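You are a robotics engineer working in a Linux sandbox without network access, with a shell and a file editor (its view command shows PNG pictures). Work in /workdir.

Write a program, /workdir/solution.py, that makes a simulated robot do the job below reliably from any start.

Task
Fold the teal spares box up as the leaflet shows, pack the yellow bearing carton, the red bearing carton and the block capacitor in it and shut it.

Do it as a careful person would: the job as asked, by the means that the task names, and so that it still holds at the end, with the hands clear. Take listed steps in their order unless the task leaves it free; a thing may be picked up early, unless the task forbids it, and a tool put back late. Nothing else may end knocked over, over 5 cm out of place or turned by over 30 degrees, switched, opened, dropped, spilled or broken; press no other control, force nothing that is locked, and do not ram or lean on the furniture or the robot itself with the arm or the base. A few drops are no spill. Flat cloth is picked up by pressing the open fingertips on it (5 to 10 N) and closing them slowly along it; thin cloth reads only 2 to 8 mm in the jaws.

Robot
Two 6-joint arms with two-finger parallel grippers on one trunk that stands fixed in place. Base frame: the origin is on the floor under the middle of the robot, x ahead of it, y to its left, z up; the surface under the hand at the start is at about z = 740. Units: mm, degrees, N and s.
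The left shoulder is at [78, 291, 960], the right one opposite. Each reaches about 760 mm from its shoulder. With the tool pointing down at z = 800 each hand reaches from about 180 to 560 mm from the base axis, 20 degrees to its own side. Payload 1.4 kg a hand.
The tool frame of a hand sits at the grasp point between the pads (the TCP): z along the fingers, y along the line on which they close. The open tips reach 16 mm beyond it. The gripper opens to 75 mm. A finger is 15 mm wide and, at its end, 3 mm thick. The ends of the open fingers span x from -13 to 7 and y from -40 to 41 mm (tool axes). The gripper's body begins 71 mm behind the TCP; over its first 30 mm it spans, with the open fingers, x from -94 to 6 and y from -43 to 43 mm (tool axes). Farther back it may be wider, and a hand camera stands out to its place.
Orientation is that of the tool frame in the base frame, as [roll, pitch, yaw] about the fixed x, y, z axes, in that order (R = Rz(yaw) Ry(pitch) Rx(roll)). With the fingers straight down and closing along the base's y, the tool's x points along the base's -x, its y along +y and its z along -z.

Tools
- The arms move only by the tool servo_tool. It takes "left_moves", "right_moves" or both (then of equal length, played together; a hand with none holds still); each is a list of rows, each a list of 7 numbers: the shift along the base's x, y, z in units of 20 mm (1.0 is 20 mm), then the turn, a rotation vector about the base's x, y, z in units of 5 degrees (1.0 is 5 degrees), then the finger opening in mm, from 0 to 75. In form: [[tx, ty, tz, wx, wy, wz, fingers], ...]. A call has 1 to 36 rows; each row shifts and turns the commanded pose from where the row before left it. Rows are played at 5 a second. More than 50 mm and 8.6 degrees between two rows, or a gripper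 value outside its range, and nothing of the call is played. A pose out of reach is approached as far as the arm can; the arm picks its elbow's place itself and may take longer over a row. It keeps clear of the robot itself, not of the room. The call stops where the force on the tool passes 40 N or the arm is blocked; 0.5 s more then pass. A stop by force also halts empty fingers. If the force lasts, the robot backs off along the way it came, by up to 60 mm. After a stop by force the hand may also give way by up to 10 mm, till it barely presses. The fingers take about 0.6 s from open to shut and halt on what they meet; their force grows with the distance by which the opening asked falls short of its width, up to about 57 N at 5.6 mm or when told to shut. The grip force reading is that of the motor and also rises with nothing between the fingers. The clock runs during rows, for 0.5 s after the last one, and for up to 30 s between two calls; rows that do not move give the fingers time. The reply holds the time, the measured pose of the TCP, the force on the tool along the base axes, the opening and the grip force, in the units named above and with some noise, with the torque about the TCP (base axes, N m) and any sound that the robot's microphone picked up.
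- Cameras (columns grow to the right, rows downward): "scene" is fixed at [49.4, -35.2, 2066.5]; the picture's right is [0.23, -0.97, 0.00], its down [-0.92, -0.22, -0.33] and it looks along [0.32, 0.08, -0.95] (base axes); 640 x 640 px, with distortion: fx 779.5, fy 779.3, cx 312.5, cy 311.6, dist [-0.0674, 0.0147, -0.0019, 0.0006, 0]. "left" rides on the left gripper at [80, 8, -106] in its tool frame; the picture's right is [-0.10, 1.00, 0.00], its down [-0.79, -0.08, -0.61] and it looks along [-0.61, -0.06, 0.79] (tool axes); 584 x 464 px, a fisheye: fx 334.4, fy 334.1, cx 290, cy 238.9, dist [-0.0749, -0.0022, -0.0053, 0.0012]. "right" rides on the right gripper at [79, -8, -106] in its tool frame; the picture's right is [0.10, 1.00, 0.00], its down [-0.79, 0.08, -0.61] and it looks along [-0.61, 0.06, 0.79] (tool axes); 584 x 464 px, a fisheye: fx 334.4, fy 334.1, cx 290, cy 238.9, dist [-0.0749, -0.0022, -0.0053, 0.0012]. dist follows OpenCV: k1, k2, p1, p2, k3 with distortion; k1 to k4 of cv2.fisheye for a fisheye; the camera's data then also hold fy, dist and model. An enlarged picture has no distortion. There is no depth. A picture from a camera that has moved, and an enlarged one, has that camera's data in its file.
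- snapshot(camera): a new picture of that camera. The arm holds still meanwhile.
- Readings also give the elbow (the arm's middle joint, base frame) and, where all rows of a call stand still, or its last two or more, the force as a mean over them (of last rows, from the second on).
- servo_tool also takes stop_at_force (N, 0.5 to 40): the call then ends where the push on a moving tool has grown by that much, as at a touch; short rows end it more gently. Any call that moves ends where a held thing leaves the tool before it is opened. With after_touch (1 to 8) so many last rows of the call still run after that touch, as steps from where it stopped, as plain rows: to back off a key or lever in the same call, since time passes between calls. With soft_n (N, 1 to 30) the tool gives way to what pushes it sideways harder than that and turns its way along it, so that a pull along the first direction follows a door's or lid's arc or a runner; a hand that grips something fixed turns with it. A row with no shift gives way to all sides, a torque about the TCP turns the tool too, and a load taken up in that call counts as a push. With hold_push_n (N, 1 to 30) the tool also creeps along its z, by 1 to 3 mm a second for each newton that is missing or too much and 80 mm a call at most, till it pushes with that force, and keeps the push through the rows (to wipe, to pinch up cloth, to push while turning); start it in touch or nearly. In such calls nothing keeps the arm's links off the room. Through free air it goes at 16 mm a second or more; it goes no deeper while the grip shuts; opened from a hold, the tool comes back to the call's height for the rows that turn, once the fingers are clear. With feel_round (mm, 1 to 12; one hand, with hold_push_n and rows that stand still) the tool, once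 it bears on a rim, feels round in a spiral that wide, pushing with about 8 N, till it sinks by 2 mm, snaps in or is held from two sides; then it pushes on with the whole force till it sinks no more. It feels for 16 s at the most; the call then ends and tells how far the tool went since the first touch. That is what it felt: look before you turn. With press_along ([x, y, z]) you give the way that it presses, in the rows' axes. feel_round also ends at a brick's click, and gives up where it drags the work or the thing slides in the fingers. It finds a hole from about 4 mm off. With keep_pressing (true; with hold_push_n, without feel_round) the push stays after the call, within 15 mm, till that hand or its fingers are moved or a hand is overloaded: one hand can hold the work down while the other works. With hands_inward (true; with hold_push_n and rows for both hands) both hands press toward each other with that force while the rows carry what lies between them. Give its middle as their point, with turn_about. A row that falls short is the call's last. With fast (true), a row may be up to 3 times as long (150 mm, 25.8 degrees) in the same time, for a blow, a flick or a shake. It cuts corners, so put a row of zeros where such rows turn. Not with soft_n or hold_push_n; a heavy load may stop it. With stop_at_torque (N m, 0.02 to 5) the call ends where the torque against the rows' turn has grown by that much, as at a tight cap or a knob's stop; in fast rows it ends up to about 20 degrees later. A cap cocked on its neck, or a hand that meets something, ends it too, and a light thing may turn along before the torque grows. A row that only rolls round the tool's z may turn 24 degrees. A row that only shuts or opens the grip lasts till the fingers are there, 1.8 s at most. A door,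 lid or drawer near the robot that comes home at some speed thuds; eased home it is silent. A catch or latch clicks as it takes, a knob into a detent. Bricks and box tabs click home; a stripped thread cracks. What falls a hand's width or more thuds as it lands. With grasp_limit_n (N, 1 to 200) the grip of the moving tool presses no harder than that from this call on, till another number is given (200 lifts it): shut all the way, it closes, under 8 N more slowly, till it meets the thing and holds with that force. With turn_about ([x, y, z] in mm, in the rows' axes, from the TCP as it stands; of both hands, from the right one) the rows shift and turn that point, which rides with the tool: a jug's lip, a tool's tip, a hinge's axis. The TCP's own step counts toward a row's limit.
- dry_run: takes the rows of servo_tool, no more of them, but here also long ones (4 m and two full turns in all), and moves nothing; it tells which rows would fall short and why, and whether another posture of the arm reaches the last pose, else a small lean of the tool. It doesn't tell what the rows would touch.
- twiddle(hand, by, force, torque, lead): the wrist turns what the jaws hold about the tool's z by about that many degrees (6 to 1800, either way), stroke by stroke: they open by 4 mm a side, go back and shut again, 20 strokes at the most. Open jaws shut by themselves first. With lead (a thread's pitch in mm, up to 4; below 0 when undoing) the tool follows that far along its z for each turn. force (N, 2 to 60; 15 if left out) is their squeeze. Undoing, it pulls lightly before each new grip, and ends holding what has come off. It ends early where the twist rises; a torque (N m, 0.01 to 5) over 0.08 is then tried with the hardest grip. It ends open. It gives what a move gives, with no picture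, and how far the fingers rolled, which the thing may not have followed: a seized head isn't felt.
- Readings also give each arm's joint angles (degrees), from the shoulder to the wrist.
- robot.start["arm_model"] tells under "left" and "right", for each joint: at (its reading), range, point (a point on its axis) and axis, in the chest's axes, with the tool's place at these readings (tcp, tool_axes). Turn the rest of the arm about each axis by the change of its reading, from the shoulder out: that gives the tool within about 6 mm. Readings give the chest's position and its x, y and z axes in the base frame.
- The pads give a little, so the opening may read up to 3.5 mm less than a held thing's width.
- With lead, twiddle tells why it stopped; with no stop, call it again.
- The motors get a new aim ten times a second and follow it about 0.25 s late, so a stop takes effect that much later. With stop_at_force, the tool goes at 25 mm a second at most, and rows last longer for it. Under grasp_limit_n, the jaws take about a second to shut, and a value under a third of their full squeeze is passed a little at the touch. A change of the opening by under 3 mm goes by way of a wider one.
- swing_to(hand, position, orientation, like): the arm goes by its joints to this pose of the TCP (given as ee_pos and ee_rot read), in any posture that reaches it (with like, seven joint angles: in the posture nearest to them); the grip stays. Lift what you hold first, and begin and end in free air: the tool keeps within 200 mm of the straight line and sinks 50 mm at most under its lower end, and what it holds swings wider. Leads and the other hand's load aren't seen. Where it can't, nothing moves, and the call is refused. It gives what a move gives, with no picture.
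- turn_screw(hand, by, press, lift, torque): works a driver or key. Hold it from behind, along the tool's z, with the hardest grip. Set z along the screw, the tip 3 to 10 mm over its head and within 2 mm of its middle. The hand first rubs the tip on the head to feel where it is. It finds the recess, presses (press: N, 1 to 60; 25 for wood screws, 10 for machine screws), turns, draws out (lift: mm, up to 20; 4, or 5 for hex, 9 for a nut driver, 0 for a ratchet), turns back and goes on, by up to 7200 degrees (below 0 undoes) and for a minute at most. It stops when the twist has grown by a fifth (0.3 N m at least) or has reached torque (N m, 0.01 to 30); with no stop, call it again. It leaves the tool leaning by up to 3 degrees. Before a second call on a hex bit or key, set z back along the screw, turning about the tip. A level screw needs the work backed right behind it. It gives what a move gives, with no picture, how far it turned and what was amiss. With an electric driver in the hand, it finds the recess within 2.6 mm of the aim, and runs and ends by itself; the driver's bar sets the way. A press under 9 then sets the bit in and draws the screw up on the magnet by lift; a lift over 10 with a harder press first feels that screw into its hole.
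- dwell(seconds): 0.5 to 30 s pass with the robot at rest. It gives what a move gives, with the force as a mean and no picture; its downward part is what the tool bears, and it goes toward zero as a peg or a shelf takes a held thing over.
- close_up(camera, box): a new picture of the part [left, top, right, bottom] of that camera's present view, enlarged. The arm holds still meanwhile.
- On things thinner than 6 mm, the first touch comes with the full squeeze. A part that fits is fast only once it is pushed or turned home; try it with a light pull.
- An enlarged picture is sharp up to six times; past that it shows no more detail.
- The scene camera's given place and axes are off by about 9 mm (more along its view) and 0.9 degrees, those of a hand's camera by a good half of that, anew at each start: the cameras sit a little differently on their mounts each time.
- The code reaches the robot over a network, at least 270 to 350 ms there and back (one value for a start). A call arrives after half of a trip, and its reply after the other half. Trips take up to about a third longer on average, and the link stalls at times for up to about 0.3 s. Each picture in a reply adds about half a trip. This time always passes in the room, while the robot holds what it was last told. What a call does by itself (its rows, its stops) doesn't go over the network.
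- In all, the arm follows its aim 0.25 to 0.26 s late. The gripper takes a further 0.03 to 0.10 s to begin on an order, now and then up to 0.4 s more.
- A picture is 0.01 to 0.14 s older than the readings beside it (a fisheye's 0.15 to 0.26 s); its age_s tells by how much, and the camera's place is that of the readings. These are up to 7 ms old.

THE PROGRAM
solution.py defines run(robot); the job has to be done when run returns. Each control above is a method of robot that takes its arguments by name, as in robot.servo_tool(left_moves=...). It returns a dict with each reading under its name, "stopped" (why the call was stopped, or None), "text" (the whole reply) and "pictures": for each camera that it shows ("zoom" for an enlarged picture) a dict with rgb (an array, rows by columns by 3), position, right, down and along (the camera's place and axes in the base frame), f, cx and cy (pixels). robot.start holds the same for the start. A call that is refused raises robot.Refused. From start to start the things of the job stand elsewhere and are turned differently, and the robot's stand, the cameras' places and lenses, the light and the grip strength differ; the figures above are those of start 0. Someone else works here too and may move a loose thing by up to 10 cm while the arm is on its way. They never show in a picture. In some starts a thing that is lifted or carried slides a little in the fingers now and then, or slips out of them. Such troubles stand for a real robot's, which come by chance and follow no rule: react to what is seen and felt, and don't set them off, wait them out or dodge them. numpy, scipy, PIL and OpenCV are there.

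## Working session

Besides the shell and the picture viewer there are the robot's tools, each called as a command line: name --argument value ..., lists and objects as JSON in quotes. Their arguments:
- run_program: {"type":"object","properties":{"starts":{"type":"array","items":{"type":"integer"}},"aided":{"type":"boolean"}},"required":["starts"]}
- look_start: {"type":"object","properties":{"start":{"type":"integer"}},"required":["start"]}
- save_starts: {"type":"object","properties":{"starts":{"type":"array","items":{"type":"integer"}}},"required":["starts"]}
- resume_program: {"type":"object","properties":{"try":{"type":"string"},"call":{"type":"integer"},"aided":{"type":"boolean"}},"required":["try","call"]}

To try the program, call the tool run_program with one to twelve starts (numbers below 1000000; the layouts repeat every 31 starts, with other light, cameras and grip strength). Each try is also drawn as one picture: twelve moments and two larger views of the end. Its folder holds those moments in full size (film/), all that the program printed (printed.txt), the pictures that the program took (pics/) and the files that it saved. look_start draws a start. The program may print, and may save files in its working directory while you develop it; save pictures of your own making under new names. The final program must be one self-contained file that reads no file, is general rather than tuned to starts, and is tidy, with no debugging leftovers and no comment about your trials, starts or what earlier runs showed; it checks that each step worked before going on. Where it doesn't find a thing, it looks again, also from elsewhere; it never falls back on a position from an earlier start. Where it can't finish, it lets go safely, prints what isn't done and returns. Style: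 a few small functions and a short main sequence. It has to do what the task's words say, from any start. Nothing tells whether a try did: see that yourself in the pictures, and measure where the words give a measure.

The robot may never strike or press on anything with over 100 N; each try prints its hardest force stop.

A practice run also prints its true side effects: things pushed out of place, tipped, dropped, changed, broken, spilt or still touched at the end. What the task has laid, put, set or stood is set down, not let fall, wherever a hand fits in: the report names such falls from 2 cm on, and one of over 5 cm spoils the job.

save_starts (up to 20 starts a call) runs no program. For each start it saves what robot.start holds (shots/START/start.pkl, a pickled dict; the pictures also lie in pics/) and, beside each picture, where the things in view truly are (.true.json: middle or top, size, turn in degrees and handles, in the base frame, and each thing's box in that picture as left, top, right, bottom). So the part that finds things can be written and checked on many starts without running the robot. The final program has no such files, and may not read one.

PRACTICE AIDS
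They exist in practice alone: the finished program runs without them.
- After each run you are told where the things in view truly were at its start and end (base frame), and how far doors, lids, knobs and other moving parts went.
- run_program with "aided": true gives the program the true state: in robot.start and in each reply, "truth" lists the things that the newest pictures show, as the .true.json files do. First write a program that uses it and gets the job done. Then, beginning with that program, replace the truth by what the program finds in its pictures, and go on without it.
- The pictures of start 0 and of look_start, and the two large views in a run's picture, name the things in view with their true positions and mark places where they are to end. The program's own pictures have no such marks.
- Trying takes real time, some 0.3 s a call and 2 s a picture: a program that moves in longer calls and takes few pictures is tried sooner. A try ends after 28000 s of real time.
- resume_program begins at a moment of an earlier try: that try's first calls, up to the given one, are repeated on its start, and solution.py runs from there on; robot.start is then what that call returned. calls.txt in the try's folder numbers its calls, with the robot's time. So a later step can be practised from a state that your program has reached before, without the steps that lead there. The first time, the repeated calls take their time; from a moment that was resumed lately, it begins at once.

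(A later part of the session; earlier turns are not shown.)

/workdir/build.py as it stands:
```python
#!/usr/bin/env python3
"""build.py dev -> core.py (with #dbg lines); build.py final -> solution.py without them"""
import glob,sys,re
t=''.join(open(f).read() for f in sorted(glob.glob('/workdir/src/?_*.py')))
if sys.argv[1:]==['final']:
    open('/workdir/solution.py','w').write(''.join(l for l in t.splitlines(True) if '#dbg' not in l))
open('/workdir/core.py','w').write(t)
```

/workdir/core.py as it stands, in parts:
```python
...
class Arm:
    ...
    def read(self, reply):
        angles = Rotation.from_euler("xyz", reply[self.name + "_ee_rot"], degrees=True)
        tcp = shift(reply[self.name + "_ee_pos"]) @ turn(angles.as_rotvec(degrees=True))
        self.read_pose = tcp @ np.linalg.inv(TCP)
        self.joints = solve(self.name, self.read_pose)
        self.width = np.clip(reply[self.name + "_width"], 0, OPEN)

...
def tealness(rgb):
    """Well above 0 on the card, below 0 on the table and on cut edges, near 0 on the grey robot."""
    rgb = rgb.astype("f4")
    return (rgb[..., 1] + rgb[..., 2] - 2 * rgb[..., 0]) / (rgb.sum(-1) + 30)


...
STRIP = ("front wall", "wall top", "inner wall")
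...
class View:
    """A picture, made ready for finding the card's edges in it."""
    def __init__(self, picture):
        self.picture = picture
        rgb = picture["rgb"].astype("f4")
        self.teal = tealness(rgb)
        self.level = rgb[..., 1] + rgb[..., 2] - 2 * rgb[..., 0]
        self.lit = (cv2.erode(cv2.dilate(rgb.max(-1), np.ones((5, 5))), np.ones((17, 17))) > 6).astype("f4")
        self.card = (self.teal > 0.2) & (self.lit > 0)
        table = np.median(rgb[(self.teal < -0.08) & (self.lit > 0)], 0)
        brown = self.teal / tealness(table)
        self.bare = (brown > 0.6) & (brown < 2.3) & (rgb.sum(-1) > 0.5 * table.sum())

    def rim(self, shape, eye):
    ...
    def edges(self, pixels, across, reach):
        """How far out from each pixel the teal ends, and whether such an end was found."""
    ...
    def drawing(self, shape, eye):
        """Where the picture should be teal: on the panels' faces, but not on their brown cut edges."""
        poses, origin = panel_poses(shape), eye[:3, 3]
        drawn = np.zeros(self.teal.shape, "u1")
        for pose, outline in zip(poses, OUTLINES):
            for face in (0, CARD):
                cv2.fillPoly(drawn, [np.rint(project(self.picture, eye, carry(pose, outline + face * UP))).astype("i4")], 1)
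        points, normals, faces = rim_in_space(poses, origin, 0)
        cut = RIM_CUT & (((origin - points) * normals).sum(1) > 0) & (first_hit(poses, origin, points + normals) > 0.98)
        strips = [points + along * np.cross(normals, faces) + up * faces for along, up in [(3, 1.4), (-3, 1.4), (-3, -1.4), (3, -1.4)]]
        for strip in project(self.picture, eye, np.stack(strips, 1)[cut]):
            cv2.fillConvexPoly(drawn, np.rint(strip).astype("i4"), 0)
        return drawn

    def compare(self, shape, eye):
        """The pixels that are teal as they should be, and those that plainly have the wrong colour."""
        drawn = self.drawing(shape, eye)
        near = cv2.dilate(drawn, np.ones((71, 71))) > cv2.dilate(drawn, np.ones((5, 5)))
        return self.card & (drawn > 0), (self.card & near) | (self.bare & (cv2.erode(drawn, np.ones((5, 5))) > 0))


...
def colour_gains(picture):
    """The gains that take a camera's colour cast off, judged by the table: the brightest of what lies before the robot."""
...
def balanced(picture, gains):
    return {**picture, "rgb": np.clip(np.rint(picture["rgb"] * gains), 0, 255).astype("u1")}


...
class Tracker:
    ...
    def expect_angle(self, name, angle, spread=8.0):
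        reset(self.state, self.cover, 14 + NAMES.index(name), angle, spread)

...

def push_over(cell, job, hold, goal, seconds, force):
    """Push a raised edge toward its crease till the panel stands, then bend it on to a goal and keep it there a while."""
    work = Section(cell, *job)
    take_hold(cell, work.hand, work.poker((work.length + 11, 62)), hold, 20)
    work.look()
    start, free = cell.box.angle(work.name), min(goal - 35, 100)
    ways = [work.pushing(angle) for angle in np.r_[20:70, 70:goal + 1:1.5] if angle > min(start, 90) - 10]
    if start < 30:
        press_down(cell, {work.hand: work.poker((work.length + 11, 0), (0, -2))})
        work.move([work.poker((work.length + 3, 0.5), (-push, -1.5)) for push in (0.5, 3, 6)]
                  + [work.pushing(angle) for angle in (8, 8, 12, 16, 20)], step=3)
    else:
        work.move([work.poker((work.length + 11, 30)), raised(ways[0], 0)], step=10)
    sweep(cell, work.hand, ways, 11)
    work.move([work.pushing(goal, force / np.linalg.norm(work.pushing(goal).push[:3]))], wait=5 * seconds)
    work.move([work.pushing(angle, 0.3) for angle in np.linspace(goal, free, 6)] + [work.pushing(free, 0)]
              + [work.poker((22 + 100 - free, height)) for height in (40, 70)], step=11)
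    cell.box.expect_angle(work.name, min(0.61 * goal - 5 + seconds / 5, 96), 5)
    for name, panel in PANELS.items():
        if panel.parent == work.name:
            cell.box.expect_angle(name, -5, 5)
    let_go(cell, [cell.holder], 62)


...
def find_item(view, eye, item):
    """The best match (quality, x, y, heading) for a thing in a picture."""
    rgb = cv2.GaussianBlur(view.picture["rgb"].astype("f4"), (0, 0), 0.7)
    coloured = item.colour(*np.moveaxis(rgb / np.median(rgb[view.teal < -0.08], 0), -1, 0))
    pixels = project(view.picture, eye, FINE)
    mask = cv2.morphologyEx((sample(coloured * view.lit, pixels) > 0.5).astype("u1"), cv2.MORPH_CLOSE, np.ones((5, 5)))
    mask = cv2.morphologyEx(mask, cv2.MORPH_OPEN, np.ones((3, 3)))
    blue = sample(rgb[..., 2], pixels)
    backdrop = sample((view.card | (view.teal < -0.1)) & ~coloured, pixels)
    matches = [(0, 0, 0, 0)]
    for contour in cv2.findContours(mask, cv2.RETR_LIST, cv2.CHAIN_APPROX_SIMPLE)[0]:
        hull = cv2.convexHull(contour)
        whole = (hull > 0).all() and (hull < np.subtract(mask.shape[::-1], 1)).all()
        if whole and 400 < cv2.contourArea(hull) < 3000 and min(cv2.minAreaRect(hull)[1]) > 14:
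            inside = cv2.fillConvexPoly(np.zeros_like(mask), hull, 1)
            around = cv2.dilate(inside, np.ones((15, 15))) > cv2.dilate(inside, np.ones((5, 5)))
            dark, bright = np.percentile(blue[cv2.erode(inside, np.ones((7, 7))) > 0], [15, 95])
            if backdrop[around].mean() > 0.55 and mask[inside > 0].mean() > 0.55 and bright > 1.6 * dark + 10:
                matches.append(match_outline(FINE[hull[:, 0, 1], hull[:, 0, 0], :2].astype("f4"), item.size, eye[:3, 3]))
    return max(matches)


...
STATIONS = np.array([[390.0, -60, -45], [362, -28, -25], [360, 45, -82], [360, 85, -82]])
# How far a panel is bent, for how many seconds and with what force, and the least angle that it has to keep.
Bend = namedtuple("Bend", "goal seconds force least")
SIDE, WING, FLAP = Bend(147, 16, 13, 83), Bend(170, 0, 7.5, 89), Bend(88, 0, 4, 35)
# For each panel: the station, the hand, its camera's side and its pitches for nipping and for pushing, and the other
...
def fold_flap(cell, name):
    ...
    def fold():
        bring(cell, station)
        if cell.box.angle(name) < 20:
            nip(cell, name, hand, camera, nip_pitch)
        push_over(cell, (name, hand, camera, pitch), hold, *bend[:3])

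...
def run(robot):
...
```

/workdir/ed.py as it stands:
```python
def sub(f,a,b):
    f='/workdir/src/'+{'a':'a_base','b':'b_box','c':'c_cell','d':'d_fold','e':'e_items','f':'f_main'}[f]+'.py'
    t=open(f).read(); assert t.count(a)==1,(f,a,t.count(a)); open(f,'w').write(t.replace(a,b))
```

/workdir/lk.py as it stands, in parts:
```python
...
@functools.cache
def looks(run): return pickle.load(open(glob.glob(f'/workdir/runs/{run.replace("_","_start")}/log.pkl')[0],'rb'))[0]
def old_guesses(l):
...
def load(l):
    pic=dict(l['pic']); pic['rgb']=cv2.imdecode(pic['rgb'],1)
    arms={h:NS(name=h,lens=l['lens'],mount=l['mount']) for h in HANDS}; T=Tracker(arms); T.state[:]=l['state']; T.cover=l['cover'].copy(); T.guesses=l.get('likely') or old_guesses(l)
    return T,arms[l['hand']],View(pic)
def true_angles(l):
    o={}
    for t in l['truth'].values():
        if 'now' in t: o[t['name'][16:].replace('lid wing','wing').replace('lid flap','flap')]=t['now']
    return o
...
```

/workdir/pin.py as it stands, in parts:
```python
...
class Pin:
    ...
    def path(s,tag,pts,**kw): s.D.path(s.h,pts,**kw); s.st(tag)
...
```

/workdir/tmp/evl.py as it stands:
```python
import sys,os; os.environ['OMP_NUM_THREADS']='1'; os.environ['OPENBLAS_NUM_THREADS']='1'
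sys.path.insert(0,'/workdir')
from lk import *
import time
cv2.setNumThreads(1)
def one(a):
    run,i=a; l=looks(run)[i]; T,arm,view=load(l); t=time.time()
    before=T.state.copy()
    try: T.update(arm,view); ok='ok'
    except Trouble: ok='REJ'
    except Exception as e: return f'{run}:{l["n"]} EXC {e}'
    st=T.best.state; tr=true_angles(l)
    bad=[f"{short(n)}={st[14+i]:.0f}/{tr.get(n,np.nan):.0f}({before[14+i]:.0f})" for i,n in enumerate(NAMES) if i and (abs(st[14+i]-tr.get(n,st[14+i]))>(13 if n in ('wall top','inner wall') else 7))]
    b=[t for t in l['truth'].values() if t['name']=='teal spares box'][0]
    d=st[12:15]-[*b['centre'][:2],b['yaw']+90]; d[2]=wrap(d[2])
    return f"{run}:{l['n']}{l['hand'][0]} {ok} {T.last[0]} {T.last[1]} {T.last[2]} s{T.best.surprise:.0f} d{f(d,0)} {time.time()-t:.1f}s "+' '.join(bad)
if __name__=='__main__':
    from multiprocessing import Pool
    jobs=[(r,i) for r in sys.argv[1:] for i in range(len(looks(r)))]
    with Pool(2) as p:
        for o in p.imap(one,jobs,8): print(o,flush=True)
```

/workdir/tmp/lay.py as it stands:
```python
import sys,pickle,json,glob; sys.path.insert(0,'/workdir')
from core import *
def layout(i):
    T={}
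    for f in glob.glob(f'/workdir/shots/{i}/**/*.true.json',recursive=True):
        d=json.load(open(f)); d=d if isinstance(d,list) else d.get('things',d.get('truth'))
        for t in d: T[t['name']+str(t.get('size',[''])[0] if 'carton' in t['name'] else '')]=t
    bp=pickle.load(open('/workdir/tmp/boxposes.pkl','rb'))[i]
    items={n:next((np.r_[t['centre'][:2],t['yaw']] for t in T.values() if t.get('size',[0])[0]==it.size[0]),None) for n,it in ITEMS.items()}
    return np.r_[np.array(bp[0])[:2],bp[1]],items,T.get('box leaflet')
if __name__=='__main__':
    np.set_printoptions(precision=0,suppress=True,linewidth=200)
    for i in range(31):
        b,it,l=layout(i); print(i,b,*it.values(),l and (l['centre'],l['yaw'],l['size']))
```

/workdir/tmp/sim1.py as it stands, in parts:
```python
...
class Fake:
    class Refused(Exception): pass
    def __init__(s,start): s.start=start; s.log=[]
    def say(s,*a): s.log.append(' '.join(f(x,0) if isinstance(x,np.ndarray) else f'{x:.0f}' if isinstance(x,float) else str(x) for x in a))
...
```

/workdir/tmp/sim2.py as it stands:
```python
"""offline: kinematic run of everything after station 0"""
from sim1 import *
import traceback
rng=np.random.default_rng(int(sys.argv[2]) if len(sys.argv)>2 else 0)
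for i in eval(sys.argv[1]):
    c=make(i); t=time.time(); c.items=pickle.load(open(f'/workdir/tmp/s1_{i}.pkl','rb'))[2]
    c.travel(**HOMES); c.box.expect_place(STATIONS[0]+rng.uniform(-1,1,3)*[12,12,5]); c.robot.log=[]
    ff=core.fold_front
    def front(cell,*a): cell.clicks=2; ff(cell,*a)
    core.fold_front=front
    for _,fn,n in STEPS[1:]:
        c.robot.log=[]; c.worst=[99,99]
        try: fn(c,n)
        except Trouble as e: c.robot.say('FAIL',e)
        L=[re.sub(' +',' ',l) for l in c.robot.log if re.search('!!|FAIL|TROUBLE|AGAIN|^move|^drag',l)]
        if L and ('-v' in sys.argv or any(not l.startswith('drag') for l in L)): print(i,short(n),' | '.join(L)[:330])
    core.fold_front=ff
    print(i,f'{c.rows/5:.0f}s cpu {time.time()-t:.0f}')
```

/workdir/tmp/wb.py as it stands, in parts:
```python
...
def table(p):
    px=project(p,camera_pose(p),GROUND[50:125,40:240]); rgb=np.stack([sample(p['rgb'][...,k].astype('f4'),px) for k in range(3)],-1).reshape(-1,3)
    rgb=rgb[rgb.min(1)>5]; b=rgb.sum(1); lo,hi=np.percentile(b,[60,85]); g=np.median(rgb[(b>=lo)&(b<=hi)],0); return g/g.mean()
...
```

View /workdir/tmp/a.png

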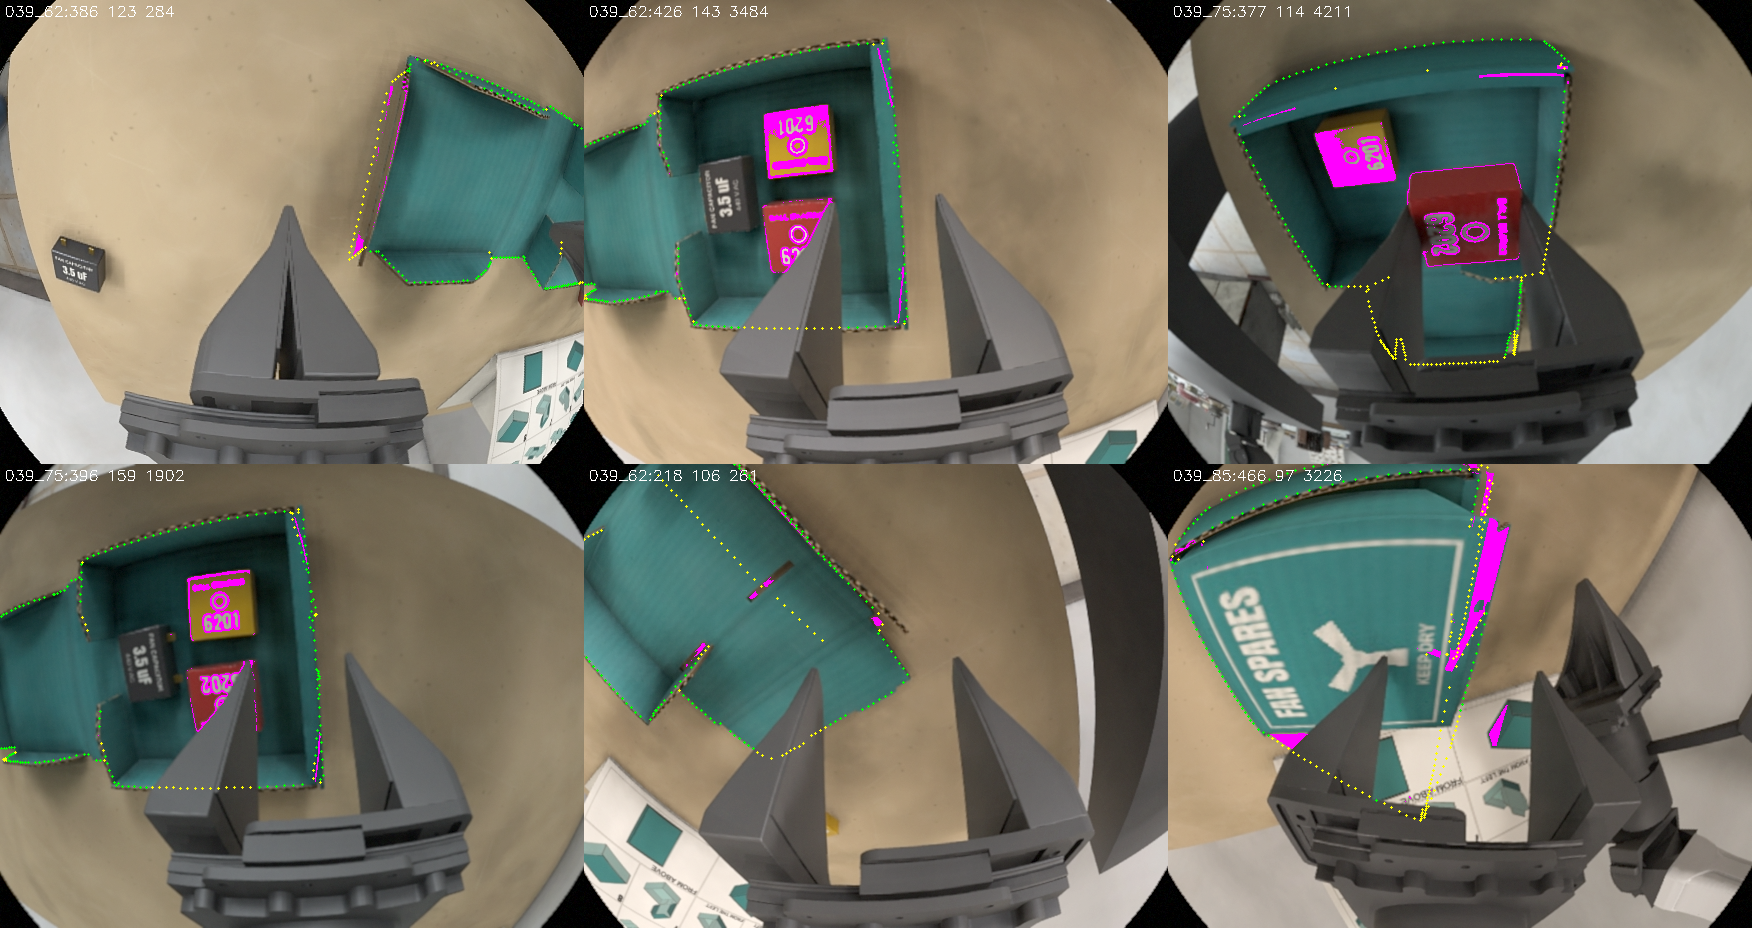

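```bash
cd /workdir; cat > tmp/e4.py <<'E'
import sys; sys.path.insert(0,'/workdir')
from ed import sub
sub('b','''        table = np.median(rgb[(self.teal < -0.08) & (self.lit > 0)], 0)
        brown = self.teal / tealness(table)
        self.bare = (brown > 0.6) & (brown < 2.3) & (rgb.sum(-1) > 0.5 * table.sum())
''','''        self.table = np.median(rgb[(self.teal < -0.08) & (self.lit > 0)], 0)
        gaudy = ((rgb.min(-1) < 0.45 * rgb[..., 0]) & (self.teal < 0)).astype("u1")
        cartons = cv2.dilate(cv2.erode(gaudy, np.ones((5, 5))), np.ones((35, 35))) > 0
        self.bare = (self.teal < -0.1) & (rgb.sum(-1) > 0.4 * self.table.sum()) & ~cartons
''')
sub('b','''        """Where the picture should be teal: on the panels' faces, but not on their brown cut edges."""''',
 '''        """Where the picture should show the panels' teal faces, and where their brown cut edges."""''')
sub('b','''astype("i4"), 0)
        return drawn
''','''astype("i4"), 2)
        return (drawn == 1).astype("u1"), drawn == 2
''')
sub('b','''        drawn = self.drawing(shape, eye)
        near = cv2.dilate(drawn, np.ones((71, 71))) > cv2.dilate(drawn, np.ones((5, 5)))
        return self.card & (drawn > 0), (self.card & near) | (self.bare & (cv2.erode(drawn, np.ones((5, 5))) > 0))
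''','''        faces, cuts = self.drawing(shape, eye)
        near = cv2.dilate(faces, np.ones((71, 71))) > cv2.dilate(faces, np.ones((5, 5)))
        wrong = (self.card & near & ~cuts) | (self.bare & (cv2.erode(faces, np.ones((5, 5))) > 0))
        return self.card & (faces > 0), wrong | (cuts & (cv2.erode(self.card.astype("u1"), np.ones((7, 7))) > 0))
''')
sub('e','''rgb / np.median(rgb[view.teal < -0.08], 0)''','''rgb / view.table''')
sub('d','''def push_over(cell, job, hold, goal, seconds, force):''','''def push_over(cell, job, hold, goal, seconds, force, rest):''')
sub('d','''min(0.61 * goal - 5 + seconds / 5, 96), 5)''','''rest, 5)''')
sub('f','''# How far a panel is bent, for how many seconds and with what force, and the least angle that it has to keep.
Bend = namedtuple("Bend", "goal seconds force least")
SIDE, WING, FLAP = Bend(147, 16, 13, 83), Bend(170, 0, 7.5, 89), Bend(88, 0, 4, 35)''','''# How far a panel is bent, for how many seconds and with what force, the angle that it should keep and the least that will do.
Bend = namedtuple("Bend", "goal seconds force rest least")
SIDE, WING, FLAP = Bend(147, 16, 13, 87, 83), Bend(170, 0, 7.5, 96, 89), Bend(88, 0, 4, 64, 40)''')
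sub('f','''*bend[:3])''','''*bend[:4])''')
t=open('/workdir/lk.py').read()
t=t.replace("    return T,arms[l['hand']],View(pic)\n","""    if 'likely' not in l:
        tr=true_angles(l); pic=balanced(pic,gains(l['run'],l['hand']))
        if tr.get('flap',0)>40: T.expect_angle('flap',64,4)
        if tr.get('front wall',0)>80:
            for n,a in zip(STRIP,(89,80,100)): T.expect_angle(n,a,2)
    return T,arms[l['hand']],View(pic)
@functools.cache
def gains(run,c):
    import json
    r='/workdir/runs/'+run.replace("_","_start"); return colour_gains({**json.load(open(f'{r}/pics/000_{c}.json')),'rgb':cv2.imread(f'{r}/pics/000_{c}.png')[...,::-1]})
""").replace("""def looks(run): return pickle.load(open(glob.glob(f'/workdir/runs/{run.replace("_","_start")}/log.pkl')[0],'rb'))[0]""","""def looks(run): return [{**l,'run':run} for l in pickle.load(open(glob.glob(f'/workdir/runs/{run.replace("_","_start")}/log.pkl')[0],'rb'))[0]]""")
open('/workdir/lk.py','w').write(t)
E
python3 tmp/e4.py; ./build.py; ./lk.py 039_62:386 039_62:426 039_75:377 039_85:274 039_62:218 039_85:466; (time python3 tmp/evl.py 039_75 039_85 039_84 039_70 039_87 039_62 > tmp/evl.txt) > tmp/evl.time 2>&1 &
```

```text
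039_62 386 right ok (145, 0.0, [0]) [359 80 -83] rfe=83/90
039_62 426 left ok (146, 1.0, [21]) [354 81 -83] lfe=82/90 rfe=82/90
039_75 377 left ok (114, 0.5, [10]) [363 84 -82] 
039_85 274 left ok (112, 0.8, [16]) [361 47 -82] 
039_62 218 left ok (107, 0.7, [22]) [364 44 -81] rfe=-1/-8
039_85 466 right ok (138, 1.5, [181, 91, 30]) [355 99 -83] 
```

View /workdir/tmp/a.png

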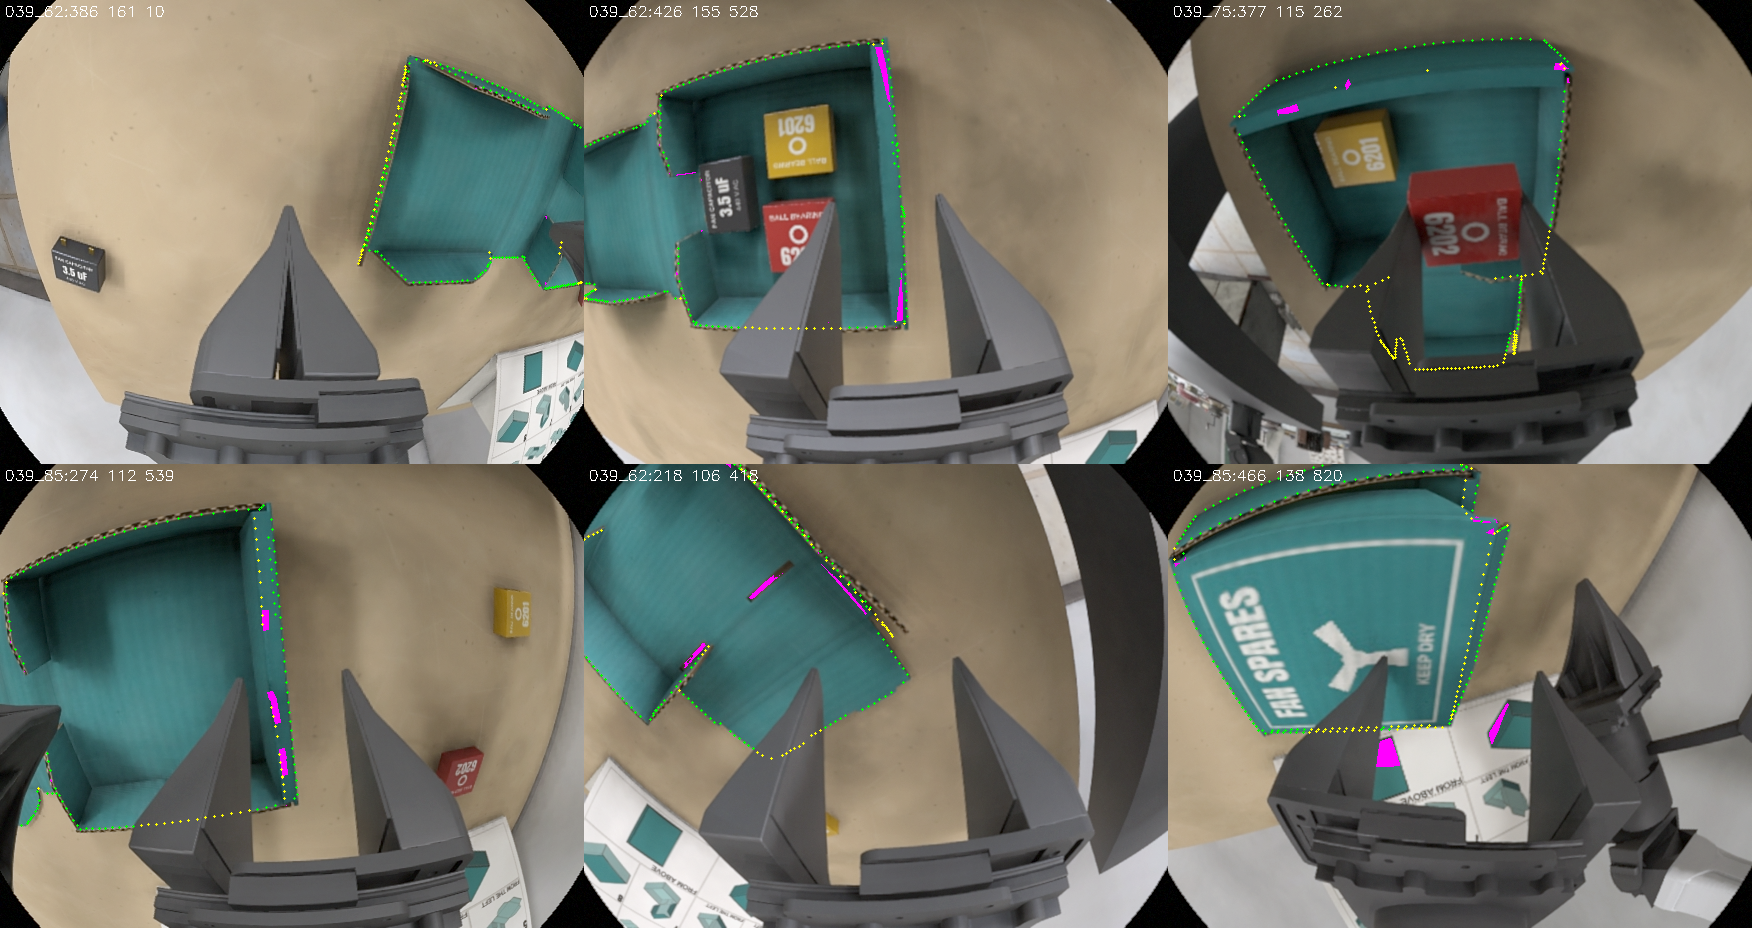

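```bash
cd /workdir/tmp; python3 - <<'E'
t=open('sim1.py').read()
t=t.replace("    def __init__(s,start): s.start=start; s.log=[]","    def __init__(s,start): s.start=start; s.log=[]; s.variant=0")
open('sim1.py','w').write(t)
E
time python3 sim2.py "[0,9]" 0 -v
```

```text
0 ls drag right side right -90 0 71 |  !! clear 11 margin 10 [382 15 765] [349 -55 743] [-38 54 58 67 4 -14] [48 31 111 27 3 -107]
0 lbe drag left side left 90 0 57
0 lw drag left side left 90 0 59
0 ybc move yellow bearing carton left 10 57 [328 98 747]
0 rbc move red bearing carton left 22 53 [387 106 749]
0 bc move block capacitor right 10 82 [365 48 747]
0 736s cpu 54
9 ls drag right side right -90 0 71 |  !! clear 11 margin 10 [382 15 765] [349 -55 743] [-38 54 58 67 4 -14] [48 31 111 27 3 -107]
9 lbe drag left side left 90 0 57
9 lw drag left side left 90 0 59
9 ybc move yellow bearing carton left 10 57 [328 98 747]
9 rbc move red bearing carton left 22 33 [387 106 749]
9 bc move block capacitor right 10 82 [365 48 747]
9 741s cpu 61
real	1m56.257s
user	1m13.339s
sys	0m0.168s
```

```bash
cd /workdir; ls; wc -l src/*.py; cat dev_full.py; cat tmp/evl.time 2>/dev/null; pgrep -af evl.py; grep -E "REJ|=" tmp/evl.txt | cut -c1-170 | tail -60
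```

```text
__pycache__
build.py
core.py
dev.py
dev_full.py
ed.py
kin.py
lk.py
mont.py
ovl.py
pics
pin.py
runs
sh.py
shots
solution.py
spy.py
src
start0
sum.py
tmp
vis.py
  290 src/a_base.py
  346 src/b_box.py
  385 src/c_cell.py
  382 src/d_fold.py
  230 src/e_items.py
  130 src/f_main.py
 1763 total
import sys; sys.path.insert(0,'/workdir')
from spy import *
def run(robot):
    s,c=begin(robot); job(s)
039_75:129l ok 147 0.2 [5] s2 d[-4 -4 -1] 0.4s lbe=-5/-13(-5)
039_75:190r ok 122 0.0 [1] s1 d[-1 -7 -1] 0.4s rfe=0/89(0)
039_75:203r ok 120 0.0 [1] s1 d[-1 -8 -2] 0.3s rs=87/78(87) rfe=0/92(0)
039_75:216r ok 120 0.0 [2] s1 d[-0 -8 -2] 0.5s rs=89/74(89) rfe=0/92(0)
039_75:269l ok 187 0.3 [13, 0] s1 d[-1 -4 -2] 3.4s lfe=0/90(90)
039_75:274l ok 116 0.0 [13, 86, 50] s1 d[3 -2 -2] 6.1s lfe=51/90(90)
039_75:396l ok 148 1.1 [20] s6 d[-0 -3 -2] 3.7s lfe=82/90(90)
039_75:399r ok 266 0.1 [9] s8 d[-0 -5 -2] 0.9s lfe=81/90(82) rfe=79/90(80)
039_75:417r REJ 2 155.1 [1075, 1139, 366] s8 d[161 117 -57] 35.9s bw=88/76(88) lid=71/11(71) lfe=81/90(81) rfe=79/90(79)
039_75:421l ok 135 0.2 [179, 250, 29, 66, 12, 50, 68] s10 d[3 -2 -1] 47.3s lfe=68/90(81) rfe=52/90(79)
039_75:423l ok 118 0.8 [147, 149, 31, 30, 10, 0, 102] s10 d[7 -5 -2] 29.8s lfe=0/90(82) rfe=112/90(84)
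```

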